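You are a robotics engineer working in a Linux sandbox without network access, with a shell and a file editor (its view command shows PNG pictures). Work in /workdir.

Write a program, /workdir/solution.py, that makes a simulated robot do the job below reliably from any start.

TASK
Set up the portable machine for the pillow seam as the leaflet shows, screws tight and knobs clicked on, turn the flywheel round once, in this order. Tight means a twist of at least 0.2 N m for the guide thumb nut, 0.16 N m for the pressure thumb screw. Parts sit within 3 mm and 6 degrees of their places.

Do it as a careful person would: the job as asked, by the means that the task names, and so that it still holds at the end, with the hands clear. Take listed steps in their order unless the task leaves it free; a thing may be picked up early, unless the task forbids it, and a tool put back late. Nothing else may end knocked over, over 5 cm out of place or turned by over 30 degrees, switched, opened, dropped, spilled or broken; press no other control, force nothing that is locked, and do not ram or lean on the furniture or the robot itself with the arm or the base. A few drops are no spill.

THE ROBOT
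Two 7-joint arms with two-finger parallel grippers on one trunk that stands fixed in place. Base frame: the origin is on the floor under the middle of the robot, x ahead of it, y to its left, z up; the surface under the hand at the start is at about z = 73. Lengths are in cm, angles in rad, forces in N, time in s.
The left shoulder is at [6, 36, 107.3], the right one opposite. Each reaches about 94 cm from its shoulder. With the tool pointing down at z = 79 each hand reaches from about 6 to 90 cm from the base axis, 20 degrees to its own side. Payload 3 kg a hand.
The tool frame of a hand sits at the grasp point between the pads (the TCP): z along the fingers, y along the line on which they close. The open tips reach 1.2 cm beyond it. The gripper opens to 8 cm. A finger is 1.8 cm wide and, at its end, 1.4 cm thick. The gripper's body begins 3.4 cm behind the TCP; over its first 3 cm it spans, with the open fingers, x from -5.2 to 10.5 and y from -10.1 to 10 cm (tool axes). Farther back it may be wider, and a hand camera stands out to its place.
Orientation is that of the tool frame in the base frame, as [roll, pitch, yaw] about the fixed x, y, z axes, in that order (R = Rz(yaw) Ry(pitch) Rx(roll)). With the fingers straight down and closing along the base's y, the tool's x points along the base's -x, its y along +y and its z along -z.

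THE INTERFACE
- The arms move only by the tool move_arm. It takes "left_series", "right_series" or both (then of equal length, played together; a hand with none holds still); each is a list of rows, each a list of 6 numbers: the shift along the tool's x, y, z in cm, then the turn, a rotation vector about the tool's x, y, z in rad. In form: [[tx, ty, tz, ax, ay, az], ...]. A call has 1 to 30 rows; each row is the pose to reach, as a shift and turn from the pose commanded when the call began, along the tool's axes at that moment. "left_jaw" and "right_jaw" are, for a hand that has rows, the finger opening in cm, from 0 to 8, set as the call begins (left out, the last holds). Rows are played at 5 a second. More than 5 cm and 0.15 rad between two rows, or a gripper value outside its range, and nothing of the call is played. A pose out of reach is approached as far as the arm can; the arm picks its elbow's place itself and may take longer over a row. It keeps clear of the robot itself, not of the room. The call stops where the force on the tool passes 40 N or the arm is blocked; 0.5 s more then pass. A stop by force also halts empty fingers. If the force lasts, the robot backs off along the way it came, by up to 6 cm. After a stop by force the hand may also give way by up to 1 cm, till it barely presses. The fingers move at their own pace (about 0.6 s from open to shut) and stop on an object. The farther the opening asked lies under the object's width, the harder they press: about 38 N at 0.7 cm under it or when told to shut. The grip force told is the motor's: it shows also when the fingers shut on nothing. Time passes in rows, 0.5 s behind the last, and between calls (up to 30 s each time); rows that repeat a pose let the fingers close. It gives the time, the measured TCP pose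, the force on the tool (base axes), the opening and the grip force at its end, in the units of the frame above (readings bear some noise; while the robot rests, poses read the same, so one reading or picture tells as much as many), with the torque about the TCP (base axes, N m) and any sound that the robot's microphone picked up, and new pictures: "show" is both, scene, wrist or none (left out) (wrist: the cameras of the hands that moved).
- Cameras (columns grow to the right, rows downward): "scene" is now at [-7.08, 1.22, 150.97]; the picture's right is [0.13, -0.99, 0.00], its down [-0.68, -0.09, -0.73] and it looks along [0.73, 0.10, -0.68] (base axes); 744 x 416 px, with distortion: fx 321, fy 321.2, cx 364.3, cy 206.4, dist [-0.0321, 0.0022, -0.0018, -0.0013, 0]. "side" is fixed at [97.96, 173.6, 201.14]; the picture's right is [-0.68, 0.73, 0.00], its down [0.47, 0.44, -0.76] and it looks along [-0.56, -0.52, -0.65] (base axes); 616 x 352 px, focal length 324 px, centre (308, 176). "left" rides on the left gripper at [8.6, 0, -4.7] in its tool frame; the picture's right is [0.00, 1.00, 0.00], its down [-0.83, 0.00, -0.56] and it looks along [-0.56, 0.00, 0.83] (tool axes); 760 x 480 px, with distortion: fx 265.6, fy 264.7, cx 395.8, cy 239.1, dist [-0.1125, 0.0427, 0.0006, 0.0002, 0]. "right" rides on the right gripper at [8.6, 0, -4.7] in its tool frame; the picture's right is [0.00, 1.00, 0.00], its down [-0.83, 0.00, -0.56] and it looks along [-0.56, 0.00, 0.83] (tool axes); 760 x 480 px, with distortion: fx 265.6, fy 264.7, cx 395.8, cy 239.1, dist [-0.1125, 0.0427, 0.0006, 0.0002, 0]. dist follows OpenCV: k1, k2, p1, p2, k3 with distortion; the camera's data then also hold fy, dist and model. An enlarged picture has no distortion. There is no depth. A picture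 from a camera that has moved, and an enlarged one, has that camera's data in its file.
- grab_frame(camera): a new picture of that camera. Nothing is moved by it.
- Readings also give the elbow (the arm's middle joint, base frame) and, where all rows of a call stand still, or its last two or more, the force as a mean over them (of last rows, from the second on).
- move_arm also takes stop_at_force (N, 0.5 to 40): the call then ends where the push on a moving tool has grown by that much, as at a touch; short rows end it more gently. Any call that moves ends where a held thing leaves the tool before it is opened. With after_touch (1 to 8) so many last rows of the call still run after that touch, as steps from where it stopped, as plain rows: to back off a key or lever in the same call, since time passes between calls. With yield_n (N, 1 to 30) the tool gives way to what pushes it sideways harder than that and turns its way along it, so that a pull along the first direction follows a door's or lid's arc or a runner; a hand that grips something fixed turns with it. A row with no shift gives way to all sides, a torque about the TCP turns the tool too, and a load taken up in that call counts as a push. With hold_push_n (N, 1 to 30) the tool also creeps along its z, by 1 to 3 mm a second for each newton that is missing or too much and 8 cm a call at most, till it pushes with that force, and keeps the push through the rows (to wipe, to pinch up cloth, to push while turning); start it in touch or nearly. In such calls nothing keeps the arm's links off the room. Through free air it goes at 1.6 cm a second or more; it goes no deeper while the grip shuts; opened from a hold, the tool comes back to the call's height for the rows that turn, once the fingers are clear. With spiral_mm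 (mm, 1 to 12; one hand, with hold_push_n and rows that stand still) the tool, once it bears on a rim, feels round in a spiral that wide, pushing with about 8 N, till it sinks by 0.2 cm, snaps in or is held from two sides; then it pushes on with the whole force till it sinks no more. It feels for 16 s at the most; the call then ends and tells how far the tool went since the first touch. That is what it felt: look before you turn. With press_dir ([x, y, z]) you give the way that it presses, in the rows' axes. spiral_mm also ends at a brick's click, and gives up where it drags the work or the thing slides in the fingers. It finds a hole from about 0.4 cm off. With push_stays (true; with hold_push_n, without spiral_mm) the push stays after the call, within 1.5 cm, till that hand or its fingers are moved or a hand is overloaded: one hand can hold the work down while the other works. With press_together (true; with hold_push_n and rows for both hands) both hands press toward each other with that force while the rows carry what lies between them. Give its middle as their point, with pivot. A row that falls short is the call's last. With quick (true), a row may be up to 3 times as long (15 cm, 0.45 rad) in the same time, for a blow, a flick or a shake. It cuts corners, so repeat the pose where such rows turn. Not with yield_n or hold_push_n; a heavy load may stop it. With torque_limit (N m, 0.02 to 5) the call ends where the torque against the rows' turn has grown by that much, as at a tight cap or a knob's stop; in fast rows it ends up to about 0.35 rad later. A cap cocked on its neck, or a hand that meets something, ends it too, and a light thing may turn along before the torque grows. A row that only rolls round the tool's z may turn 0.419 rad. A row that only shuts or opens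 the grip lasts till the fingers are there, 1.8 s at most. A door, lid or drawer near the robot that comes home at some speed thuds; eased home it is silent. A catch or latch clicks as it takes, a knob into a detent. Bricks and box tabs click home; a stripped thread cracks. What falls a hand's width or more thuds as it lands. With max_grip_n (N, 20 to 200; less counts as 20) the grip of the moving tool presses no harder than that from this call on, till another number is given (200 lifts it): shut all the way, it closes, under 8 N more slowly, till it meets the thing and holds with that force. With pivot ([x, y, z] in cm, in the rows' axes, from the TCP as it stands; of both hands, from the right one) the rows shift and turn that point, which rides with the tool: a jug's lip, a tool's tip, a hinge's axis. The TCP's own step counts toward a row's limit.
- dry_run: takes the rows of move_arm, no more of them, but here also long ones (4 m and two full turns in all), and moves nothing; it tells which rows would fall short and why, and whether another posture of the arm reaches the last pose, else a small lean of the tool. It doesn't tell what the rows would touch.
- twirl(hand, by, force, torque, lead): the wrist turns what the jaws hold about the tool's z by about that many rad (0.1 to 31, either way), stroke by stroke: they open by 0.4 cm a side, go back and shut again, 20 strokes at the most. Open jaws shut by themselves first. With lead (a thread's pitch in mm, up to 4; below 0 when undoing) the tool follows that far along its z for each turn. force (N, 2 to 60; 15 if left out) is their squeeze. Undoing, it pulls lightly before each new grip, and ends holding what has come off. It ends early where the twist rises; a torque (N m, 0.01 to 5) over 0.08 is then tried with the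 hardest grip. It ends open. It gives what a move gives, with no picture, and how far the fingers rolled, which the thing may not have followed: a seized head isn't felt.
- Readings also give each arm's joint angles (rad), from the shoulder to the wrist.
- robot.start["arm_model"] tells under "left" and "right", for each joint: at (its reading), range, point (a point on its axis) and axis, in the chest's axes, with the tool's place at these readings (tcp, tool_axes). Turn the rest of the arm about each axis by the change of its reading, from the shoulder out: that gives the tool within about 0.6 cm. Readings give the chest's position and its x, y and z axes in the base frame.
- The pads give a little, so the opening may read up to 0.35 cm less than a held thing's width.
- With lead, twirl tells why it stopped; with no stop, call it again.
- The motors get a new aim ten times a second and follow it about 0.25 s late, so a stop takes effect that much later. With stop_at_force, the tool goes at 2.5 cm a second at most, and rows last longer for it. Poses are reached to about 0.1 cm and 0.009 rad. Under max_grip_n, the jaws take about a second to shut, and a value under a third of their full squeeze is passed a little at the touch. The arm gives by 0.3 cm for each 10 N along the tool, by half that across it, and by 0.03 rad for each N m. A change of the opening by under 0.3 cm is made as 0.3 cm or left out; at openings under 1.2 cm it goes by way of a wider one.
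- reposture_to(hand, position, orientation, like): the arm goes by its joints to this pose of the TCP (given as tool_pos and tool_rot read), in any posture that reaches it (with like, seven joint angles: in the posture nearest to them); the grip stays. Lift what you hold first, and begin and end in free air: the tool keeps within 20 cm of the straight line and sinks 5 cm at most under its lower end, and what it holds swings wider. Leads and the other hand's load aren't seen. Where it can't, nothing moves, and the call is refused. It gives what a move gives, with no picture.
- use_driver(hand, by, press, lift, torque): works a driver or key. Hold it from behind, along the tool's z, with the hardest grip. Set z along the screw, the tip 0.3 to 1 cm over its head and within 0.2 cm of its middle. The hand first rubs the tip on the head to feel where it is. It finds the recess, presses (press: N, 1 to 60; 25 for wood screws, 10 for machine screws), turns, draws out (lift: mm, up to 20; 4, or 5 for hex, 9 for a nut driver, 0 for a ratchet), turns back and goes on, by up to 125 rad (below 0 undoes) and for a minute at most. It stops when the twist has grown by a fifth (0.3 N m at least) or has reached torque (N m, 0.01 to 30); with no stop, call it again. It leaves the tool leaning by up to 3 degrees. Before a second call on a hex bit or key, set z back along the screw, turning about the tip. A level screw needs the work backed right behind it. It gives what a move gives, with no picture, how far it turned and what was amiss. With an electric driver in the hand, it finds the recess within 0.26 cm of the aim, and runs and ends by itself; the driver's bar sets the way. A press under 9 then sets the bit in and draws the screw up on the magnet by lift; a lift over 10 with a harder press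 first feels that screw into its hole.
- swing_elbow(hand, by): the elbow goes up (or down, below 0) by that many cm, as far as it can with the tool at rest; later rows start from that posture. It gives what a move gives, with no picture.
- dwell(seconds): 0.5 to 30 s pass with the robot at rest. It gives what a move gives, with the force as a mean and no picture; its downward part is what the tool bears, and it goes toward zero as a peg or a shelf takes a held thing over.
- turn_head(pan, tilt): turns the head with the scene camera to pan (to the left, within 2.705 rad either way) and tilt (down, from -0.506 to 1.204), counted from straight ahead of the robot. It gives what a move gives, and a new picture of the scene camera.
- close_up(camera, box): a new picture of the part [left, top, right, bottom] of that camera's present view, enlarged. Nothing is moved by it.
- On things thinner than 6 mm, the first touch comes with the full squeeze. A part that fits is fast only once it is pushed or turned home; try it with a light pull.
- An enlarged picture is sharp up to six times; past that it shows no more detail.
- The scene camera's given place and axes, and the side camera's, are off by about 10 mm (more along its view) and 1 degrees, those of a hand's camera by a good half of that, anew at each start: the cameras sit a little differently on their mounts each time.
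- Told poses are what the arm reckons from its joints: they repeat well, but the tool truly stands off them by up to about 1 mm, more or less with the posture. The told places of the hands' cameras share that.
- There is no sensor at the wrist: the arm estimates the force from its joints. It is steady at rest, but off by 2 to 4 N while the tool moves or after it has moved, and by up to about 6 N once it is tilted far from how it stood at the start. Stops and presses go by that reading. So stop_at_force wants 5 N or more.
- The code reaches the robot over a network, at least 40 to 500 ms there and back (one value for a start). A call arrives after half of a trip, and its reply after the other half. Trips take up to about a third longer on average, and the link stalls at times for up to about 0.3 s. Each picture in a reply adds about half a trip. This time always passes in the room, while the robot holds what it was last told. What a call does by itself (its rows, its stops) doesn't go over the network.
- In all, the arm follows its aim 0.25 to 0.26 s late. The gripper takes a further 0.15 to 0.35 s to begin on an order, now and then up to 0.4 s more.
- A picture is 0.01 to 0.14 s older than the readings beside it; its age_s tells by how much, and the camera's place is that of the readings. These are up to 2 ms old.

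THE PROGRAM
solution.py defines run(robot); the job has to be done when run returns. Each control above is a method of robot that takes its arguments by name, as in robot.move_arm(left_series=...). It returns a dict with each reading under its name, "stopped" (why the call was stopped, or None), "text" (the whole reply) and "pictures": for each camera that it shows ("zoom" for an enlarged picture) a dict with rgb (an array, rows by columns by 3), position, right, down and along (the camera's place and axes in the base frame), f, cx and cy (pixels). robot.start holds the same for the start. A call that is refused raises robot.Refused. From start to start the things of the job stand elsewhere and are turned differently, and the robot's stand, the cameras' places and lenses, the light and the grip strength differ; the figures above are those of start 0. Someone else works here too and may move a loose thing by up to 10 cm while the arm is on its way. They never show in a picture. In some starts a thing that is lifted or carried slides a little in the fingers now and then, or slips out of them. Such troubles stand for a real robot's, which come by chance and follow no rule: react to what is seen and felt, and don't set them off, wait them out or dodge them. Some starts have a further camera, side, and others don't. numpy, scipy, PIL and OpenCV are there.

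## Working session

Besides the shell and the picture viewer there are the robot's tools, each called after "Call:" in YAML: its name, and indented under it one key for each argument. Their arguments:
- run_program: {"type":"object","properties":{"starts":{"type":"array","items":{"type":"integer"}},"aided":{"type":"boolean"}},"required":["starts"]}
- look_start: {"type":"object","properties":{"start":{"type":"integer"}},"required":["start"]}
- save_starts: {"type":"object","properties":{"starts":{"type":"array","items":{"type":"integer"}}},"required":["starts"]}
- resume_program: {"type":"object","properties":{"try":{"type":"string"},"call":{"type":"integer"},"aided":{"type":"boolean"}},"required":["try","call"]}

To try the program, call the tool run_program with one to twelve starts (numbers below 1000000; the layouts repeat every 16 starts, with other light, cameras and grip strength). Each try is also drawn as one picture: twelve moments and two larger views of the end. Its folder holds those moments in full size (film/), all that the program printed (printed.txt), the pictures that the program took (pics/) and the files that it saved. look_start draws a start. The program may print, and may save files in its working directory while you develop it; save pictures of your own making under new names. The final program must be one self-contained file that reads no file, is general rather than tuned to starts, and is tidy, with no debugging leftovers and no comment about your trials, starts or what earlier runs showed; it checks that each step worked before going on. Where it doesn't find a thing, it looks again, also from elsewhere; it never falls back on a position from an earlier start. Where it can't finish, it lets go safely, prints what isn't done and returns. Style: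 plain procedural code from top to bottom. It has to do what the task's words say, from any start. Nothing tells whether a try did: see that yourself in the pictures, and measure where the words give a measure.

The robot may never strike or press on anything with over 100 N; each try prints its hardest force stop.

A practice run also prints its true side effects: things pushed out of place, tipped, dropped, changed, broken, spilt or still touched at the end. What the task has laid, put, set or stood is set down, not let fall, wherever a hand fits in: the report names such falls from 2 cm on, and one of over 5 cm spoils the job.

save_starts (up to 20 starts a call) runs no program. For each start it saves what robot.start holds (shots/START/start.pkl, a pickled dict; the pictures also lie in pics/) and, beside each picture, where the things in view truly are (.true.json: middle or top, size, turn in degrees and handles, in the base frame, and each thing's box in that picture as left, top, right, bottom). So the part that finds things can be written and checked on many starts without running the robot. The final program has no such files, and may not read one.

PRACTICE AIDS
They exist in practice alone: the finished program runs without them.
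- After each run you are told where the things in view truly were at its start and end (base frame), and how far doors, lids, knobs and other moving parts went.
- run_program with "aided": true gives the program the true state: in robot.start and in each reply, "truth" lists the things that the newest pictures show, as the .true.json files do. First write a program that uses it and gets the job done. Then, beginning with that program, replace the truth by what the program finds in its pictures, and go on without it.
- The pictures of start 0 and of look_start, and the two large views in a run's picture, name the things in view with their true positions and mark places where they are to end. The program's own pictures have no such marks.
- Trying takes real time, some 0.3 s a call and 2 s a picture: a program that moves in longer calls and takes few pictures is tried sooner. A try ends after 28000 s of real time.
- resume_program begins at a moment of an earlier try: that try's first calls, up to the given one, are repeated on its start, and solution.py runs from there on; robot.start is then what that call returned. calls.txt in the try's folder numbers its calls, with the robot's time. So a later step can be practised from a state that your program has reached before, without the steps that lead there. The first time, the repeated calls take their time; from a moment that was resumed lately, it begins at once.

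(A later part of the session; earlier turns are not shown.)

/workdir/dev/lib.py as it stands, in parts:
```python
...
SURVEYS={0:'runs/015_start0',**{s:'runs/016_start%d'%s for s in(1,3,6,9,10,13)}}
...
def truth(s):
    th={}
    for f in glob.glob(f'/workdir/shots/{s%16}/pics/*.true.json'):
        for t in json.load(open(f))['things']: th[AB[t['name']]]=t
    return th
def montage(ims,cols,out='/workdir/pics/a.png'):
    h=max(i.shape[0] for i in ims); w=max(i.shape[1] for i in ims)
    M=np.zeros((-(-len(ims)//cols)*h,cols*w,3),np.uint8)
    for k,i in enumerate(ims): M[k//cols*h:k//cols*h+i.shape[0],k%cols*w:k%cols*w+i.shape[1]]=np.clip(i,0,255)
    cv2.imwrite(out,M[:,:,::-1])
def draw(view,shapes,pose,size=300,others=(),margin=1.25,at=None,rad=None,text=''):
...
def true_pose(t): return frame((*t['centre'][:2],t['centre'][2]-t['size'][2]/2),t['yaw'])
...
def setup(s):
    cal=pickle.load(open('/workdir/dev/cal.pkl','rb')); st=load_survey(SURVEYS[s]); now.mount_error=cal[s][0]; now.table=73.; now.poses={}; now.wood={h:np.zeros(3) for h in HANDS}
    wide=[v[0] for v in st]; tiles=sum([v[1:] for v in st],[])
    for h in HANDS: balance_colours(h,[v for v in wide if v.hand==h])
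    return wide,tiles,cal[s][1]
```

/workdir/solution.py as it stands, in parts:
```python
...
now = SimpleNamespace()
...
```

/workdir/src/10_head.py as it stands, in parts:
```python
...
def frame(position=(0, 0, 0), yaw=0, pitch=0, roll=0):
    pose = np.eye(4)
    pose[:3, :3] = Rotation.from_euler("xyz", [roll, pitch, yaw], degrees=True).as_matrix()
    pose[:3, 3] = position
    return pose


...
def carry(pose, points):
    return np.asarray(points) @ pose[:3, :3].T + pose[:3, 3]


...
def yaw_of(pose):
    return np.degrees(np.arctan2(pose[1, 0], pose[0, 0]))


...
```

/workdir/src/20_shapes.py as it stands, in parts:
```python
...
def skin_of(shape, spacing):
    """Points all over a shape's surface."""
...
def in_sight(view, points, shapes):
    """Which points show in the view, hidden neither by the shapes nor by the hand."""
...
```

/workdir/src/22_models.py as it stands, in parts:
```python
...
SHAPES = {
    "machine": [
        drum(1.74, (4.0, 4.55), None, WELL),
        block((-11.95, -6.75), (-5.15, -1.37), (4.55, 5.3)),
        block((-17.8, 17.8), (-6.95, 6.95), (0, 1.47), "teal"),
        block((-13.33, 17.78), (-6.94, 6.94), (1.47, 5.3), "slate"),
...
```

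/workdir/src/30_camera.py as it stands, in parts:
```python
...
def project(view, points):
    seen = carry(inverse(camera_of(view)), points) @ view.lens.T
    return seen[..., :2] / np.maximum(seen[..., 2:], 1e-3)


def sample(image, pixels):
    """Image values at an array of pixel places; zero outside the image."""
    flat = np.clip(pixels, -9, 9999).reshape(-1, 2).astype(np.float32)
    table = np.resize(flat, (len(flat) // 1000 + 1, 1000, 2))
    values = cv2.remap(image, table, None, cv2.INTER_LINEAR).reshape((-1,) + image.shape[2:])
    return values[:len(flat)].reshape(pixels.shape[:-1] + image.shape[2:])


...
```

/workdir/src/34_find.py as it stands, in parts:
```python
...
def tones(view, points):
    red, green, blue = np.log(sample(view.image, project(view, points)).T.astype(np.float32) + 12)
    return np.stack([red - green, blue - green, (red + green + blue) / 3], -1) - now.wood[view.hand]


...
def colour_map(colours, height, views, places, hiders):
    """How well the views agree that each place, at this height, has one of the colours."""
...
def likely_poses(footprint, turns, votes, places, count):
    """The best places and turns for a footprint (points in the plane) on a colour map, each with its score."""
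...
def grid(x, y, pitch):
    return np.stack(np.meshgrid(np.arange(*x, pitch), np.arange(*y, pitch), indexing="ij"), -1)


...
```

```bash
cd /workdir; cat src/32_fit.py src/34_find.py
```

```text
# ---------------------------------------------------------------- fitting shapes to pictures

def outline(view, edges, pose):
    """Points of the edges as this view sees them, with their directions."""
    points, along, radius = carry(pose, edges[:, :3]), edges[:, 3:6] @ pose[:3, :3].T, edges[:, 6:]
    aside = np.cross(along, camera_of(view)[:3, 3] - points)
    near = np.minimum(abs(radius) / (length(aside)[:, None] + 1e-9), 1)
    aside = unit(aside)
    return points + radius * np.sqrt(1 - near ** 2) * aside + abs(radius) * near * np.cross(aside, along), along


def normals_in(view, points, along):
    return unit(project(view, points + 0.01 * along) - project(view, points))[:, ::-1] * (1, -1)


def edge_offsets(view, points, along, reach):
    """For each point: the way across its edge, how far that way the picture's edge lies, and how clear it is."""
    across = unit(np.cross(along, points - camera_of(view)[:3, 3]))
    pixel = np.median(length(points - camera_of(view)[:3, 3])) / view.lens[0, 0]
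    reach = max(reach, 2.5 * pixel)
    steps = np.arange(-np.ceil(reach / pixel) - 3, np.ceil(reach / pixel) + 3.1, 0.5) * pixel
    strip = (points[:, None, None] + across[:, None, None] * steps[:, None, None]
             + along[:, None, None] * pixel * np.arange(-3, 3.1, 1.5)[:, None])
    profile = sample(view.image, project(view, strip)).astype(np.float32).mean(2)
    slope = length(cv2.GaussianBlur(profile[:, 4:] - profile[:, :-4], (7, 1), 1.3))
    before, peak, after, steps = slope[:, :-2], slope[:, 1:-1], slope[:, 2:], steps[3:-3]
    clearness = peak ** 2 / (peak ** 2 + 9 ** 2) * ((peak >= before) & (peak > after))
    best = np.arange(len(points)), np.argmax(clearness * peak ** 0.25 * np.exp(-(steps / reach) ** 2), 1)
    finer = (before[best] - after[best]) / np.minimum(before[best] - 2 * peak[best] + after[best], -1e-6)
    return across, steps[best[1]] + np.clip(finer, -1, 1) * pixel / 4, clearness[best], pixel


def fit(shapes, pose, views, doubt, axes=None, reaches=(0.4, 0.2, 0.1, 0.06), others=(), within=None):
    """Moves the shapes till their edges lie on those in the views.

    doubt says how far pose may be off (three shifts, three turns) in the frame axes. within keeps to the edges
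    that near to its origin. Returns the pose and the share of the edges in sight that were found.
    """
    edges, axes = edges_of(shapes), pose if axes is None else axes
    if within:
        edges = edges[length(carry(pose, edges[:, :3]) - axes[:3, 3]) < within]
    stiffness, twist, share = 1 / np.r_[doubt[:3], np.radians(doubt[3:])] ** 2, np.zeros(6), 0
    for reach in reaches:
        seen = None
        for _ in range(3):
            trial = axes @ from_twist(twist) @ inverse(axes) @ pose
            outlines = [outline(view, edges, trial) for view in views]
            seen = seen or [in_sight(view, points, placed(shapes, trial) + list(others))
                            for view, (points, _) in zip(views, outlines)]
            rows = []
            for view, (points, along), keep in zip(views, outlines, seen):
                if keep.any():
                    across, offset, clearness, pixel = edge_offsets(view, points[keep], along[keep], reach)
                    across, lever = across @ axes[:3, :3], carry(inverse(axes), points[keep]) - twist[:3]
                    rows.append(np.c_[across, np.cross(lever, across), offset, clearness, np.full(keep.sum(), pixel)])
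            if not rows:
                return pose, 0
            rows = np.vstack(rows)
            effect, (offset, clearness, pixel), change = rows[:, :6], rows[:, 6:].T, np.zeros(6)
            for slack in reach * np.array([1, 0.5, 0.3, 0.25]):
                weight = clearness / (slack ** 2 + (offset - effect @ change) ** 2) / 8
                change = np.linalg.solve(effect.T @ (effect * weight[:, None]) + np.diag(stiffness),
                                         effect.T @ (weight * offset) - stiffness * twist)
            twist += change
            share = np.sum(clearness * (abs(offset) < np.maximum(reach / 2, 1.5 * pixel))) / max(len(rows), 30)
    return axes @ from_twist(twist) @ inverse(axes) @ pose, share


# ---------------------------------------------------------------- finding things

def solids(name):
    return [shape for shape in SHAPES[name] if shape.colour]


def is_round(name):
    return all(shape.round for shape in SHAPES[name])


@cache
def skin(name, spacing=0.4):
    return np.vstack([skin_of(shape, spacing) for shape in solids(name)])


def middle(name):
    return (skin(name).min(0) + skin(name).max(0)) / 2


def known_shapes(*but):
    return [shape for name, pose in now.poses.items() if name not in but + ("mat",)
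            for shape in placed(SHAPES[name], pose)]


def tones(view, points):
    red, green, blue = np.log(sample(view.image, project(view, points)).T.astype(np.float32) + 12)
    return np.stack([red - green, blue - green, (red + green + blue) / 3], -1) - now.wood[view.hand]


def likeness(tone, colours):
    return np.max([np.exp(-length((tone - COLOURS[c][:3]) / COLOURS[c][3:]) ** 3 / 2) for c in colours], 0)


def balance_colours(hand, views):
    """Takes the warmest of the common colours on the table for its wood."""
    table = np.array(list(product(range(45, 100), range(-50, 65), [now.table])))
    tone = np.vstack([tones(view, table[in_sight(view, table, [])]) for view in views])
    warmth = tone[:, 0] - tone[:, 1]
    now.wood[hand] = now.wood[hand] + np.median(tone[warmth > np.percentile(warmth, 90) - 0.15], 0)


def colour_map(colours, height, views, places, hiders):
    """How well the views agree that each place, at this height, has one of the colours."""
    points = np.c_[places.reshape(-1, 2), np.full(places.size // 2, now.table + height)]
    votes, voters = np.zeros(len(points)), np.full(len(points), 0.2)
    for view in views:
        seen = in_sight(view, points, hiders)
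        weight = unit(camera_of(view)[:3, 3] - points[seen])[:, 2] ** 2
        votes[seen] += weight * likeness(tones(view, points[seen]), colours)
        voters[seen] += weight
    return (votes / voters).reshape(places.shape[:2]).astype(np.float32)


def likely_poses(footprint, turns, votes, places, count):
    """The best places and turns for a footprint (points in the plane) on a colour map, each with its score."""
    pitch = places[1, 0, 0] - places[0, 0, 0]
    size = int((length(footprint).max() + 1.5) / pitch)
    found = []
    for yaw in turns:
        cells = np.round(carry(frame(yaw=yaw), np.pad(footprint, ((0, 0), (0, 1)))) / pitch).astype(int) + size
        inner = np.zeros((2 * size + 1, 2 * size + 1), np.float32)
        inner[cells[:, 0], cells[:, 1]] = 1
        inner = cv2.morphologyEx(inner, cv2.MORPH_CLOSE, np.ones((3, 3)))
        border = cv2.dilate(inner, np.ones((7, 7))) - inner
        score = cv2.filter2D(votes, -1, inner / inner.sum() - 0.8 * border / border.sum(), borderType=cv2.BORDER_CONSTANT)
        peaks = np.argwhere((score == cv2.dilate(score, np.ones((7, 7)))) & (score > 0.1))
        found += [(score[i, j], yaw, places[i, j]) for i, j in peaks]
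    best = []
    for score, yaw, place in sorted(found, key=lambda entry: -entry[0]):
        if len(best) < count and all(length(place - p) > 1.5 or 25 < abs(yaw - y) < 335 for _, y, p in best):
            best.append((score, yaw, place))
    return [(score, frame((*place, now.table), yaw)) for score, yaw, place in best]


def grid(x, y, pitch):
    return np.stack(np.meshgrid(np.arange(*x, pitch), np.arange(*y, pitch), indexing="ij"), -1)


def find_large(name, views):
    """Finds the mat, a tray, the basket or the machine by the colour of its top, then by its edges."""
    colours, top, height, turns = {
        "mat": (["mat"], 0, 0, range(-20, 21, 2)),
        "machine": (["white"], 4, 20.5, range(0, 360, 3)),
        "wide tray": (["beige", "slate", "steel", "olive", "sky", "black"], 0, 1, range(-30, 31, 2)),
        "narrow tray": (["beige"], 0, 1, range(-30, 31, 2)),
        "basket": (["brown", "orange"], 0, 7, range(-45, 45, 3))}[name]
    places, others = grid((25, 115), (-70, 95), 0.5), known_shapes(name)
    votes = colour_map(colours, height, views, places, others)
    fits = [fit(SHAPES[name], pose, views, (2, 2, 0.05, 0.01, 0.01, 4), None, (1.5, 0.8, 0.4), others)
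            for _, pose in likely_poses(skin_of(SHAPES[name][top], 0.3)[:, :2], turns, votes, places, 4)]
    return max(fits, key=lambda entry: entry[1], default=(None, 0))


def floor_under(point):
    """The height of the table or tray floor at a point."""
    on_tray = any(distance_to(placed(SHAPES[tray], now.poses[tray])[0], np.r_[point[:2], now.table + 0.5]) < 0
                  for tray in TRAYS if tray in now.poses)
    return now.table + TRAY_FLOOR * on_tray


def fit_part(name, pose, views, doubt=(0.6, 0.6, 0.3, 8, 8, 10), reaches=(0.5, 0.3, 0.15, 0.08), axes=None):
    """Fits a part to the views. Returns its pose and how well edges and colours agree, from 0 to 1."""
    others = known_shapes(name)
    axes = frame(carry(pose, middle(name))) if axes is None else axes
    pose, share = fit(SHAPES[name], pose, views, doubt, axes, reaches, others)
    points, colours = carry(pose, skin(name)), {shape.colour for shape in solids(name)}
    inward = 0.9 * points + 0.1 * points.mean(0)
    seen = [(view, in_sight(view, points, others + placed(SHAPES[name], pose))) for view in views]
    likes = [likeness(tones(view, inward[keep]), colours) for view, keep in seen if keep.any()]
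    return pose, share * min(1, 0.2 + 2 * np.concatenate(likes + [[0]]).mean())


def guesses(name, views, places, leans):
    """Poses in which the part may lie, the likeliest first, going by colour."""
    found, maps = [], {}
    for lean in leans:
        lying = frame(pitch=lean) @ frame(-middle(name))
        body = carry(lying, skin(name, 0.2))
        height = 4.2 if np.ptp(body[:, 2]) > 3.5 and name != "pin" else 1.6
        if height not in maps:
            hiders = [shape for shape in known_shapes(name) if shape.half.min() > 1.5]
            maps[height] = colour_map({s.colour for s in solids(name)}, height, views, places, hiders) * on_bench(places)
        turns = [0] if is_round(name) and lean % 180 == 0 else range(0, 360, 8)
        for score, pose in likely_poses(body[:, :2], turns, maps[height], places, 3 if len(turns) == 1 else 6):
            rise = floor_under(pose[:3, 3]) - now.table - body[:, 2].min()
            for prop in (0.8, 0) if name in ("plate", "felt") else (0,):
                found.append((score, shifted(pose @ lying, (rise + prop) * UP)))
    return [pose for _, pose in sorted(found, key=lambda entry: -entry[0])]


def on_bench(places):
    """Which places lie on the table top round the mat."""
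    local = (places - now.poses["mat"][:2, 3]) @ now.poses["mat"][:2, :2]
    return np.all((local > (-24.3, -78)) & (local < (35, 55)), -1)
```

```bash
cd /workdir; cat dev/lib.py dev/t_large.py dev/mot0.py; cat solution.py
```

```text
import glob,json,pickle,os,sys,time
for f in sorted(glob.glob('/workdir/src/*.py')): exec(compile(open(f).read(),f,'exec'))
np.set_printoptions(precision=3,suppress=True,linewidth=170)
now.mount_error={h:np.eye(4) for h in HANDS}
MOUNT=np.eye(4); MOUNT[:3,:3]=np.c_[[0,1,0],[-.8271,0,-.562],[-.562,0,.8271]]; MOUNT[:3,3]=[8.35,0,-4.55]
def loadpic(f):
    c=json.load(open(f[:-4]+'.json')); c['rgb']=cv2.imread(f)[:,:,::-1].copy(); return c
def loadview(f,hand,tl=None,opening=8,mount=MOUNT):
    v=make_view(loadpic(f),hand,tl,opening); v.file=f
    if tl is None: v.tool=v.told@inverse(mount)
    return v
def load_survey(d):
    log=pickle.load(open(d+'/log.pkl','rb'))[0]
    fs=[f for f in sorted(glob.glob(d+'/pics/*.png')) if '/000_' not in f]
    return [[loadview(f,h,t) for f in fs[5*i:5*i+5]] for i,(h,t) in enumerate(log)]
SURVEYS={0:'runs/015_start0',**{s:'runs/016_start%d'%s for s in(1,3,6,9,10,13)}}
AB={'portable machine':'machine','bobbin case':'case','wound bobbin':'bobbin','throat plate':'plate','bobbin cover':'cover','half-inch edge guide':'guide','guide thumb nut':'nut','bed extension':'extension','width knob':'width knob','tension knob':'tension knob','pressure thumb screw':'screw','spare bobbin':'spare bobbin','spool holder pin':'pin','spool felt':'felt','top spool':'spool','spool cap':'cap'}
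def truth(s):
    th={}
    for f in glob.glob(f'/workdir/shots/{s%16}/pics/*.true.json'):
        for t in json.load(open(f))['things']: th[AB[t['name']]]=t
    return th
def montage(ims,cols,out='/workdir/pics/a.png'):
    h=max(i.shape[0] for i in ims); w=max(i.shape[1] for i in ims)
    M=np.zeros((-(-len(ims)//cols)*h,cols*w,3),np.uint8)
    for k,i in enumerate(ims): M[k//cols*h:k//cols*h+i.shape[0],k%cols*w:k%cols*w+i.shape[1]]=np.clip(i,0,255)
    cv2.imwrite(out,M[:,:,::-1])
def draw(view,shapes,pose,size=300,others=(),margin=1.25,at=None,rad=None,text=''):
    p,a=outline(view,edges_of(shapes),pose); k=in_sight(view,p,placed(shapes,pose)+list(others)); uv=project(view,p)
    if at is None: c=(uv.min(0)+uv.max(0))/2; r=(uv.max(0)-uv.min(0)).max()/2*margin
    else: c=project(view,np.array(at)); r=rad*view.lens[0,0]/carry(inverse(camera_of(view)),at)[2]
    s=-size/2/r; A=np.array([[s,0,size/2-s*c[0]],[0,s,size/2-s*c[1]]])
    im=cv2.warpAffine(view.image,A,(size,size),flags=cv2.INTER_CUBIC)
    for q in uv[k]@A[:,:2].T+A[:,2]:
        q=np.round(q).astype(int)
        if 0<=q.min() and q.max()<size: im[q[1],q[0]]=(255,0,255); 
        if 0<=q.min() and q.max()<size-1: im[q[1]+1,q[0]]=(255,255,0)
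    if text: cv2.putText(im,text,(2,11),0,.38,(255,255,0))
    return im
def true_pose(t): return frame((*t['centre'][:2],t['centre'][2]-t['size'][2]/2),t['yaw'])
def old_views():
    V=[]
    for f in sorted(glob.glob('runs/005_start5/pics/*zoom.png'))[:-4]: V.append(loadview(f,'left'))
    for f in sorted(glob.glob('runs/006_start5/pics/*zoom.png')): V.append(loadview(f,'left' if int(os.path.basename(f)[:3])<38 else 'right'))
    return V
def stations_of(V):
    S=[]
    for v in V:
        if S and length(S[-1][0].told[:3,3]-v.told[:3,3])<.2: S[-1].append(v)
        else: S.append([v])
    return S
import re
def refine_dims(src,insts,reaches=(.2,.15,.1,.07,.05,.05),view_sigma=.1,fixed=(),tilt=.01,prior=.15):
    """src: model text; insts: list of [pose, views, others]; equal literals are tied"""
    names=[n for n in dict.fromkeys(re.findall(r'\d+\.\d+',src)) if n not in fixed]; x0=np.array([float(n) for n in names]); x=x0.copy()
    text=lambda x,f='%.7f': re.sub(r'\d+\.\d+',lambda m:f%x[names.index(m[0])] if m[0] in names else m[0],src)
    nd=len(x); nv=sum(len(i[1]) for i in insts); N=nd+6*len(insts)+3*nv; off=np.zeros((nv,3))
    for reach in reaches:
      for it in range(2):
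        sh=eval(text(x)); E=edges_of(sh,.1); dE=[]
        for k in range(nd):
            for e in(1e-4,-1e-4):
                E2=edges_of(eval(text(x+e*np.eye(nd)[k])),.1)
                if E2.shape==E.shape: dE.append((E2,e)); break
            else: dE.append((E,1))
        H=np.zeros((N,N)); g=np.zeros(N); j=0; res=[]
        for i,(P,vs,others) in enumerate(insts):
            for v in vs:
                Q=shifted(P,off[j]); p,a=outline(v,E,Q); k=in_sight(v,p,placed(sh,Q)+others)
                if k.sum()>5:
                    ac,o,c,px=edge_offsets(v,p[k],a[k],reach)
                    J=np.c_[np.array([np.sum((outline(v,E2[k],Q)[0]-p[k])*ac,1)/e for E2,e in dE]).T,ac,np.cross(p[k]-P[:3,3],ac),ac]
                    w=c/(max(reach/4,px/2)**2+o**2)/8; idx=np.r_[:nd,nd+6*i+np.arange(6),nd+6*len(insts)+3*j+np.arange(3)]
                    H[np.ix_(idx,idx)]+=J.T@(J*w[:,None]); g[idx]+=J.T@(w*o); res.append(c*(abs(o)<max(.03,px)))
                j+=1
        pr=np.r_[np.full(nd,1/prior**2),np.tile([1,1,1,1/tilt**2*100,1/tilt**2*100,1e3],len(insts)),np.full(3*nv,1/view_sigma**2)]
        d=np.linalg.solve(H+np.diag(pr),g-pr*np.r_[x-x0,np.zeros(6*len(insts)),off.ravel()])
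        x+=d[:nd]; off+=d[nd+6*len(insts):].reshape(-1,3)
        for i,I in enumerate(insts):
            t=d[nd+6*i:nd+6*i+6]; P=I[0].copy(); P[:3,:3]=Rotation.from_rotvec(t[3:]).as_matrix()@P[:3,:3]; P[:3,3]+=t[:3]; I[0]=P
    return text(x,'%.2f'),off,np.concatenate(res).mean()
def model_src(n):
    s=open('/workdir/src/22_models.py').read(); i=s.index('"%s": '%n)+len(n)+4
    if s[i]!='[': i=s.index('return ')+7
    j=i;d=0
    while True:
        d+=(s[j]=='[')-(s[j]==']'); j+=1
        if d==0: return s[i:j].replace('colour','"red"')
def setup(s):
    cal=pickle.load(open('/workdir/dev/cal.pkl','rb')); st=load_survey(SURVEYS[s]); now.mount_error=cal[s][0]; now.table=73.; now.poses={}; now.wood={h:np.zeros(3) for h in HANDS}
    wide=[v[0] for v in st]; tiles=sum([v[1:] for v in st],[])
    for h in HANDS: balance_colours(h,[v for v in wide if v.hand==h])
    return wide,tiles,cal[s][1]
exec(open('dev/lib.py').read())
L={}; ims=[]
for s in SURVEYS:
    wide,tiles,_=setup(s); T=truth(s); t=time.time(); out=''
    for n in('machine','mat','wide tray','narrow tray','basket'):
        P,q=find_large(n,wide); now.poses[n]=P; R=P if n=='mat' else inverse(true_pose(T[n]) if n=='machine' else now.poses['mat'])@P
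        out+=' | %s %.2f %.2f %.1f q%.2f'%(n,R[0,3],R[1,3],yaw_of(R),q)
    print(s,out,'%.0fs'%(time.time()-t)); L[s]=now.poses
    ims+=[draw(wide[k],SHAPES['basket'],now.poses['basket'],250,margin=1.5) for k in(2,4)]
pickle.dump(L,open('dev/large.pkl','wb')); montage(ims[:12],6)
def call(control, **arguments):
    now.reply = getattr(now.robot, control)(**arguments)
    return now.reply
def tool(hand):
    roll, pitch, yaw = np.degrees(now.reply[hand + "_tool_rot"])
    return frame(now.reply[hand + "_tool_pos"], yaw, pitch, roll)
def move(hand, *poses, step=4.0, turn_rad=0.13, jaw=None, **options):
    start = tool(hand)
    path = [p for a, b in zip((start,) + poses, poses) for p in between(a, b, step, turn_rad)]
    if jaw is not None: options[hand + "_jaw"] = jaw
    while path:
        rows = [to_twist(inverse(start) @ p).tolist() for p in path[:30]]
        reply = call("move_arm", **{hand + "_series": rows}, **options)
        print(hand, np.round(path[:30][-1][:3,3],1), reply[hand+'_tool_pos'], reply[hand+'_tool_rot'], reply[hand+'_joint angles'], reply['stopped'])
        if reply["stopped"]: return False
        start, path = path[:30][-1], path[30:]
    return True
"""Sets up the portable sewing machine for the pillow seam, as the leaflet shows.

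Lengths are in cm and angles in degrees unless a name says otherwise. A pose is a 4 x 4 matrix.
"""
from itertools import combinations, product
from types import SimpleNamespace

import cv2
import numpy as np
from scipy.optimize import least_squares
from scipy.spatial import cKDTree
from scipy.spatial.transform import Rotation

HANDS = ("left", "right")
UP = np.array([0.0, 0.0, 1.0])

# What the program knows at present; run() fills it in.
now = SimpleNamespace()


# ---------------------------------------------------------------- poses

def frame(position=(0, 0, 0), yaw=0, pitch=0, roll=0):
    pose = np.eye(4)
    pose[:3, :3] = Rotation.from_euler("xyz", [roll, pitch, yaw], degrees=True).as_matrix()
    pose[:3, 3] = position
    return pose


def pointing_down(position, yaw=0, tilt=0):
    """A tool pose. The camera looks toward yaw, and tilt swings the fingertips that way."""
    return frame(position, yaw, 180 - tilt)


def from_twist(twist):
    pose = np.eye(4)
    pose[:3, :3] = Rotation.from_rotvec(twist[3:]).as_matrix()
    pose[:3, 3] = twist[:3]
    return pose


def to_twist(pose):
    return np.r_[pose[:3, 3], Rotation.from_matrix(pose[:3, :3]).as_rotvec()]


def inverse(pose):
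    return np.linalg.inv(pose)


def carry(pose, points):
    return np.asarray(points) @ pose[:3, :3].T + pose[:3, 3]


def shifted(pose, offset):
    pose = pose.copy()
    pose[..., :3, 3] += offset
    return pose


def yaw_of(pose):
    return np.degrees(np.arctan2(pose[1, 0], pose[0, 0]))


def length(vectors):
    return np.linalg.norm(vectors, axis=-1)


def unit(vectors):
    return vectors / (length(vectors)[..., None] + 1e-12)


def between(first, last, step, turn_rad):
    """Evenly spaced poses after first, up to last."""
    twist = to_twist(inverse(first) @ last)
    count = int(np.ceil(max(length(twist[:3]) / step, length(twist[3:]) / turn_rad, 1)))
    return [first @ from_twist(twist * (i + 1) / count) for i in range(count)]


def call(control, **arguments):
    now.reply = getattr(now.robot, control)(**arguments)
    return now.reply
def tool(hand):
    roll, pitch, yaw = np.degrees(now.reply[hand + "_tool_rot"])
    return frame(now.reply[hand + "_tool_pos"], yaw, pitch, roll)
def move(hand, *poses, step=4.0, turn_rad=0.13, jaw=None, **options):
    start = tool(hand)
    path = [p for a, b in zip((start,) + poses, poses) for p in between(a, b, step, turn_rad)]
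    if jaw is not None: options[hand + "_jaw"] = jaw
    while path:
        rows = [to_twist(inverse(start) @ p).tolist() for p in path[:30]]
        reply = call("move_arm", **{hand + "_series": rows}, **options)
        LOG.append((hand,path[:30][-1],reply[hand+'_joint angles'],reply['stopped'],tool(hand)))
        if reply["stopped"]: return False
        start, path = path[:30][-1], path[30:]
    return True
LOG=[]; PARK={'left':(42,44,108),'right':(42,-36,108)}
def run(robot):
    import pickle
    now.robot=robot; now.reply=robot.start; log=[]
    move('right',pointing_down(PARK['right']))
    for hand,s in(('left',1),('right',-1)):
        for x,y,yaw,tilt in((56,7,-20,-5),(62,19,70,-10),(68,27,0,-30),(62,36,-80,0),(52,35,0,5)):
            move(hand,pointing_down((x,5+s*y,106),s*yaw,tilt))
            robot.dwell(seconds=0.5)
            robot.grab_frame(camera=hand)
            for l,t in product((90,395),(0,140)): r=robot.close_up(camera=hand,box=[l,t,l+305,t+192])
            log.append((hand,tool(hand)))
        move(hand,pointing_down(PARK[hand]))
    print(r.keys())
    print(robot.close_up(camera='left',box=[200,0,500,300])['pictures']['zoom']['rgb'].shape)
    robot.grab_frame(camera='scene')
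    pickle.dump((log,LOG,robot.start['arm_model']),open('log.pkl','wb'))
```

View /workdir/start0/pics/000_scene.png

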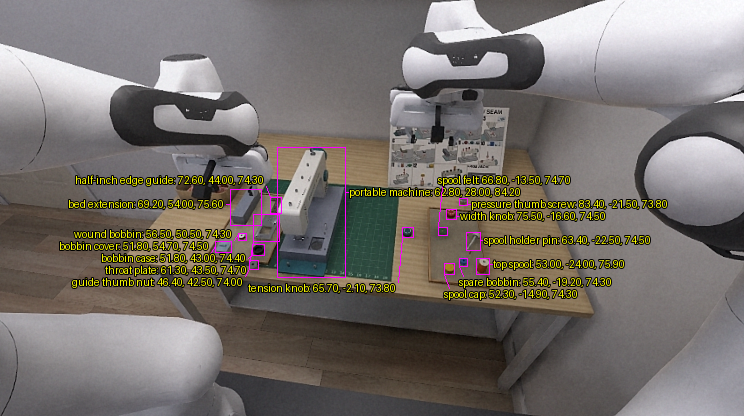

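```bash
cd /workdir; cat > dev/t9.py <<'E'
exec(open('dev/lib.py').read())
wide,tiles,_=setup(9)
montage([cv2.resize(v.image,None,fx=.5,fy=.5) for v in wide],4)
for s in range(16):
    T=truth(s); print(s,' '.join('%s(%.0f,%.0f,%.0f)'%(n[:5],*t['centre'][:2],t['yaw']) for n,t in T.items()))
E
python3 dev/t9.py
```

```text
0 machi(63,28,1) case(52,43,-90) bobbi(56,50,9) plate(61,44,-90) cover(52,55,-90) guide(73,44,-90) exten(69,54,-90) felt(67,-14,-90) spool(53,-24,144) spare(55,-19,-5) nut(46,42,92) screw(83,-22,113) tensi(66,-2,170) width(76,-17,-126) pin(63,-22,-148) cap(52,-15,59)
1 machi(71,-3,179) case(57,23,-90) bobbi(75,28,35) plate(66,24,-90) cover(57,35,-90) guide(88,20,-162) exten(74,34,-90) felt(72,-34,-90) spool(74,-40,3) spare(75,-47,73) nut(64,33,37) screw(88,-36,-93) tensi(69,-24,-76) width(86,-25,-168) pin(68,-44,-135) cap(57,-36,-82)
2 machi(67,-1,96) case(47,28,-90) bobbi(44,32,-10) plate(56,28,-90) cover(47,40,-90) guide(68,29,-90) exten(64,39,-90) felt(62,-28,-90) spool(52,-36,-171) spare(46,-40,141) nut(60,34,82) screw(71,-30,145) tensi(50,-32,86) width(76,-37,102) pin(56,-38,176) cap(43,-18,-31)
3 machi(64,16,116) case(46,41,94) bobbi(44,50,50) plate(56,44,-90) cover(47,55,-90) guide(68,44,-90) exten(64,53,93) felt(62,-14,-90) spool(57,-21,-124) spare(62,-18,179) nut(52,54,-90) screw(77,-15,-150) tensi(49,-16,-132) width(67,-19,78) pin(62,-22,-90) cap(54,-15,-102)
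4 machi(65,14,44) case(52,38,-90) bobbi(53,43,88) plate(61,38,-90) cover(52,50,-90) guide(73,39,-90) exten(69,49,-90) felt(67,-18,-90) spool(60,-24,138) spare(49,-27,-165) nut(57,47,113) screw(81,-9,-27) tensi(53,-22,-146) width(81,-26,-113) pin(67,-23,117) cap(59,-16,105)
5 machi(73,8,-88) case(55,36,-136) bobbi(65,39,174) plate(66,34,-90) cover(55,45,-173) guide(78,34,-150) exten(74,44,-90) felt(72,-24,-90) spool(61,-33,126) spare(55,-34,-105) nut(62,44,-90) screw(85,-20,141) tensi(70,-14,140) width(85,-33,-107) pin(76,-30,-65) cap(58,-12,128)
6 machi(69,1,53) case(57,28,-90) bobbi(57,34,-90) plate(66,28,-90) cover(57,40,-90) guide(78,28,132) exten(74,39,-90) felt(72,-28,-90) spool(65,-35,163) spare(52,-42,116) nut(62,37,22) screw(77,-34,-18) tensi(57,-28,-90) width(86,-26,-16) pin(58,-40,-109) cap(66,-28,-21)
7 machi(60,9,-167) case(47,38,-90) bobbi(47,44,-90) plate(56,38,-90) cover(47,50,-90) guide(68,39,-90) exten(64,49,-90) felt(62,-18,-90) spool(59,-27,89) spare(58,-33,-94) nut(53,45,-54) screw(76,-27,-140) tensi(58,-8,0) width(71,-20,149) pin(64,-26,144) cap(48,-20,-61)
8 machi(70,0,-126) case(57,28,-90) bobbi(57,34,-90) plate(66,28,-90) cover(57,40,-90) guide(78,29,-90) exten(74,39,-90) felt(72,-28,-90) spool(59,-35,42) spare(59,-43,-107) nut(62,38,-90) screw(79,-36,-90) tensi(70,-22,99) width(86,-29,111) pin(75,-34,49) cap(64,-30,-160)
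9 machi(77,11,171) case(61,33,-89) bobbi(62,39,85) plate(70,34,-89) cover(61,44,-89) guide(82,34,-89) exten(78,44,-89) felt(77,-24,-90) spool(69,-32,-90) spare(62,-32,-90) nut(66,44,-89) screw(84,-26,-165) tensi(59,-13,-95) width(91,-19,-50) pin(75,-29,9) cap(76,-15,-92)
10 machi(59,1,-8) case(47,28,-90) bobbi(50,34,-108) plate(56,28,-90) cover(47,40,-90) guide(82,20,-67) exten(64,39,-90) felt(63,-29,-91) spool(53,-39,126) spare(48,-37,-91) nut(52,38,-90) screw(77,-38,163) tensi(48,-22,-9) width(74,-20,-58) pin(62,-39,-82) cap(49,-16,37)
11 machi(68,7,-86) case(53,35,8) bobbi(46,28,-107) plate(61,34,-90) cover(52,45,-90) guide(73,34,-90) exten(70,43,-87) felt(67,-24,-90) spool(56,-30,179) spare(65,-33,6) nut(53,40,92) screw(71,-30,-125) tensi(55,-12,167) width(83,-24,21) pin(73,-34,-174) cap(52,-24,-54)
12 machi(65,18,147) case(51,43,-89) bobbi(62,49,32) plate(61,44,-89) cover(51,55,-89) guide(72,44,-89) exten(68,54,-89) felt(67,-14,-90) spool(58,-19,28) spare(69,-22,-7) nut(57,54,-89) screw(74,-22,-90) tensi(52,-17,139) width(80,-6,112) pin(63,-19,3) cap(47,-4,-118)
13 machi(53,-5,128) case(42,21,-105) bobbi(47,16,-7) plate(51,24,-90) cover(49,30,-100) guide(65,25,-46) exten(59,34,-90) felt(57,-34,-90) spool(50,-44,86) spare(36,-40,-92) nut(42,30,128) screw(72,-31,-146) tensi(42,-34,-90) width(65,-32,-10) pin(42,-42,104) cap(52,-35,-13)
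14 machi(60,16,-7) case(47,41,-83) bobbi(56,48,-178) plate(56,43,-83) cover(45,46,85) guide(78,36,-149) exten(63,54,-83) felt(62,-14,-90) spool(45,-20,157) spare(50,-20,-62) nut(51,52,-83) screw(69,-22,-90) tensi(58,-5,90) width(75,-10,161) pin(64,-18,-2) cap(44,-2,-164)
15 machi(63,8,0) case(52,38,-90) bobbi(60,31,-72) plate(61,38,-90) cover(52,50,-90) guide(73,39,-90) exten(69,49,-90) felt(67,-18,-90) spool(61,-26,-168) spare(49,-27,169) nut(58,48,-90) screw(72,-23,42) tensi(59,-8,74) width(80,-16,-101) pin(74,-26,74) cap(52,-20,81)
```

View /workdir/pics/a.png

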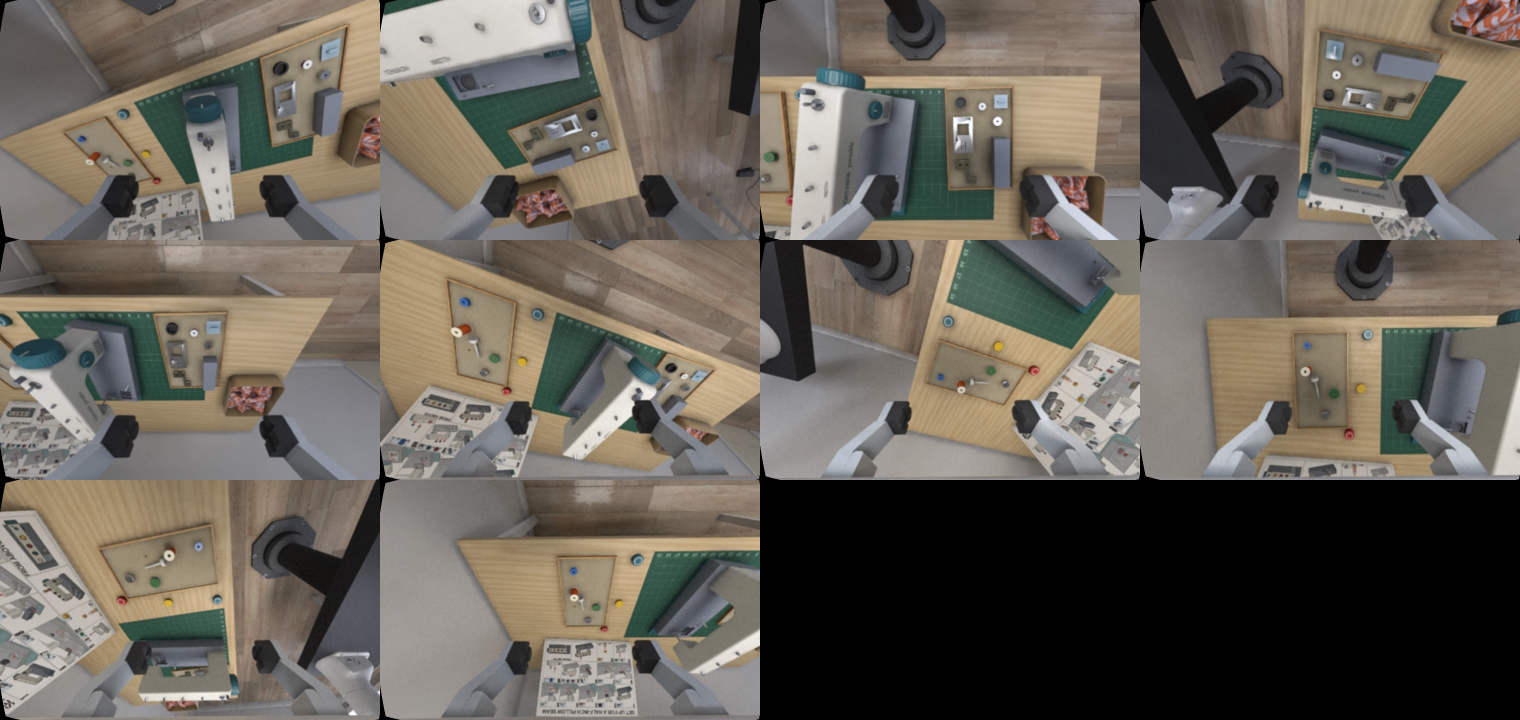

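```bash
cd /workdir; cat > dev/t9.py <<'E'
exec(open('dev/lib.py').read())
for s in SURVEYS:
    wide,tiles,_=setup(s); M=true_pose(truth(s)['machine']); M[2,3]=73
    pts=carry(M,[(x,y,20.5) for x in np.arange(-11,16,1.) for y in (0,3.5)])
    print(s,now.wood)
    for v in wide:
        k=in_sight(v,pts,[])
        if k.sum()>10: print('   ',v.hand,np.median(tones(v,pts[k]),0),np.median(sample(v.image,project(v,pts[k])),0))
E
python3 dev/t9.py
```

```text
0 {'left': array([ 0.154, -0.194,  5.151]), 'right': array([ 0.061, -0.18 ,  5.065])}
    left [-0.129  0.217  0.392] [246.  239.5 245. ]
    left [-0.129  0.223  0.256] [212. 207. 214.]
    left [-0.125  0.217  0.283] [220.5 213.  217.5]
    left [-0.119  0.207  0.31 ] [227.5 219.5 223. ]
    left [-0.154  0.194  0.434] [254. 254. 254.]
    right [-0.125  0.214  0.435] [220. 235. 244.]
    right [-0.128  0.211  0.436] [220. 236. 243.]
1 {'left': array([ 0.15 , -0.25 ,  4.971]), 'right': array([ 0.172, -0.254,  5.095])}
    left [-0.119  0.183  0.424] [219. 211. 197.]
    left [-0.12   0.187  0.444] [222.  215.5 201. ]
    right [-0.122  0.201  0.238] [208. 195. 183.]
    right [-0.172  0.227  0.482] [255.  255.  247.5]
    right [-0.168  0.223  0.482] [255.  254.  246.5]
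    right [-0.13   0.206  0.447] [254.  243.5 231.5]
    right [-0.161  0.206  0.467] [255.  252.  238.5]
3 {'left': array([ 0.156, -0.304,  4.866]), 'right': array([ 0.161, -0.263,  4.839])}
    left [-0.123  0.224  0.262] [165.5 159.  145.5]
    left [-0.121  0.222  0.241] [163. 156. 142.]
    left [-0.12   0.22   0.385] [189.  181.5 166. ]
    left [-0.116  0.215  0.263] [167. 159. 145.]
    left [-0.118  0.22   0.435] [199.5 191.5 175. ]
    right [-0.124  0.215  0.54 ] [213. 206. 195.]
    right [-0.121  0.217  0.438] [193. 184. 175.]
6 {'left': array([ 0.14 , -0.253,  5.068]), 'right': array([ 0.14 , -0.248,  5.113])}
    left [-0.119  0.191  0.399] [234. 228. 214.]
    left [-0.119  0.187  0.377] [228. 223. 208.]
    left [-0.114  0.182  0.361] [225. 219. 204.]
    left [-0.125  0.197  0.471] [249.5 246.  231.5]
    left [-0.125  0.197  0.464] [248.5 244.  230. ]
    right [-0.12   0.202  0.407] [245.  240.5 228. ]
    right [-0.14   0.244  0.467] [254. 254. 252.]
    right [-0.131  0.221  0.421] [246. 243. 236.]
    right [-0.132  0.213  0.452] [254. 252. 242.]
    right [-0.124  0.209  0.408] [243.  240.  230.5]
9 {'left': array([ 0.123, -0.202,  4.933]), 'right': array([ 0.132, -0.234,  5.004])}
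    left [-0.112  0.181  0.384] [195. 193. 187.]
    left [-0.109  0.179  0.462] [212. 210. 204.]
    left [-0.109  0.175  0.441] [208.5 204.5 197.5]
    left [-0.113  0.183  0.422] [203. 200. 196.]
    left [-0.113  0.184  0.412] [201.  197.5 192.5]
    right [-0.117  0.198  0.449] [227. 223. 215.]
    right [-0.114  0.201  0.457] [230. 225. 217.]
    right [-0.114  0.202  0.431] [223. 219. 210.]
10 {'left': array([ 0.164, -0.284,  5.021]), 'right': array([ 0.149, -0.273,  5.001])}
    left [-0.117  0.203  0.353] [216.  206.  190.5]
    left [-0.124  0.216  0.462] [241. 231. 215.]
    left [-0.122  0.214  0.424] [231.5 222.  206. ]
    left [-0.124  0.215  0.454] [239. 229. 213.]
    right [-0.118  0.208  0.39 ] [218. 210. 195.]
    right [-0.128  0.21   0.546] [253.5 247.5 232. ]
    right [-0.125  0.225  0.491] [239. 233. 221.]
    right [-0.116  0.212  0.461] [233.5 226.  210.5]
    right [-0.122  0.213  0.534] [251. 244. 229.]
13 {'left': array([ 0.141, -0.24 ,  5.048]), 'right': array([ 0.108, -0.225,  5.132])}
    left [-0.119  0.209  0.374] [220. 215. 208.]
    left [-0.125  0.216  0.461] [240.  236.  228.5]
    right [-0.117  0.209  0.227] [200.  203.  197.5]
    right [-0.119  0.213  0.279] [212. 214. 209.]
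    right [-0.125  0.221  0.437] [247.  252.5 251.5]
    right [-0.111  0.221  0.446] [252. 253. 253.]
    right [-0.108  0.223  0.454] [255. 255. 254.]
```

```bash
cd /workdir; cat > dev/t9.py <<'E'
exec(open('dev/lib.py').read())
ims=[]
for s in (9,0,13):
    wide,tiles,_=setup(s)
    places=grid((25,115),(-70,95),.5)
    for c,h in(('white',20.5),('slate',4)):
        v=colour_map([c],h,wide,places,[]); ims.append(np.repeat(v[::-1,::-1,None]*255,3,2))
    print([(a,p[:2,3],yaw_of(p)) for a,p in likely_poses(skin_of(SHAPES['machine'][4],.3)[:,:2],range(0,360,3),colour_map(['white'],20.5,wide,places,[]),places,4)])
montage(ims,2)
E
python3 dev/t9.py
```

```text
[(np.float32(0.4589887), array([70.5,  8.5]), np.float64(-12.000000000000032)), (np.float32(0.45160264), array([76.5, 11. ]), np.float64(168.0)), (np.float32(0.34628302), array([85.5,  9.5]), np.float64(168.0)), (np.float32(0.34345832), array([80. ,  6.5]), np.float64(-12.000000000000032))]
[(np.float32(0.5596218), array([62., 28.]), np.float64(0.0)), (np.float32(0.5596218), array([67., 32.]), np.float64(180.0)), (np.float32(0.31132147), array([ 54.5, -46.5]), np.float64(-3.000000000000031)), (np.float32(0.30931553), array([ 59.5, -43. ]), np.float64(174.0))]
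[(np.float32(0.6642896), array([53.5, -5. ]), np.float64(126.0)), (np.float32(0.66295767), array([47.5, -3.5]), np.float64(-54.000000000000014)), (np.float32(0.32024348), array([47., -2.]), np.float64(-72.00000000000003)), (np.float32(0.30954102), array([ 57.5, -53. ]), np.float64(0.0))]
```

```bash
cd /workdir; sed -i 's/^for s in SURVEYS:/for s in (map(int,sys.argv[1:]) if sys.argv[1:] else SURVEYS):/' dev/t_large.py; python3 dev/t_large.py 9 2>&1 | tail
```

```text
Traceback (most recent call last):
  File "/workdir/dev/t_large.py", line 6, in <module>
    P,q=find_large(n,wide); now.poses[n]=P; R=P if n=='mat' else inverse(true_pose(T[n]) if n=='machine' else now.poses['mat'])@P
                                                                 ~~~~~~~~~~~~~~~~~~~~~~~~~~~~~~~~~~~~~~~~~~~~~~~~~~~~~~~~~~~~~~^~
ValueError: matmul: Input operand 1 does not have enough dimensions (has 0, gufunc core with signature (n?,k),(k,m?)->(n?,m?) requires 1)
```

View /workdir/pics/a.png

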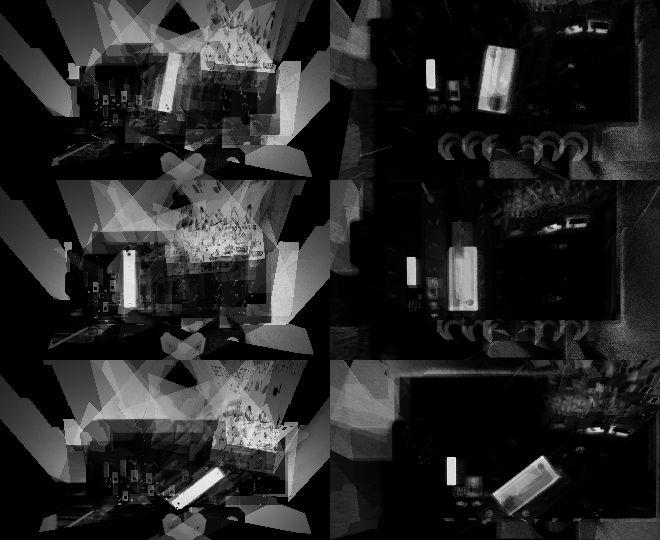

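```bash
cd /workdir; cat > dev/t9.py <<'E'
exec(open('dev/lib.py').read())
ims=[]
for s in (9,0,13,10):
    wide,tiles,cloud=setup(s)
    M=frame((truth(s)['felt']['centre'][0]+.6,truth(s)['felt']['centre'][1]+40.9,73))
    for k in (0,1,2,3,4):
        ims.append(draw(wide[k],SHAPES['basket'],M@frame((12.5,48,0)),300,at=carry(M,(12.5,48,6)),rad=20))
montage(ims,5)
E
python3 dev/t9.py
```

```text
(no output)
```

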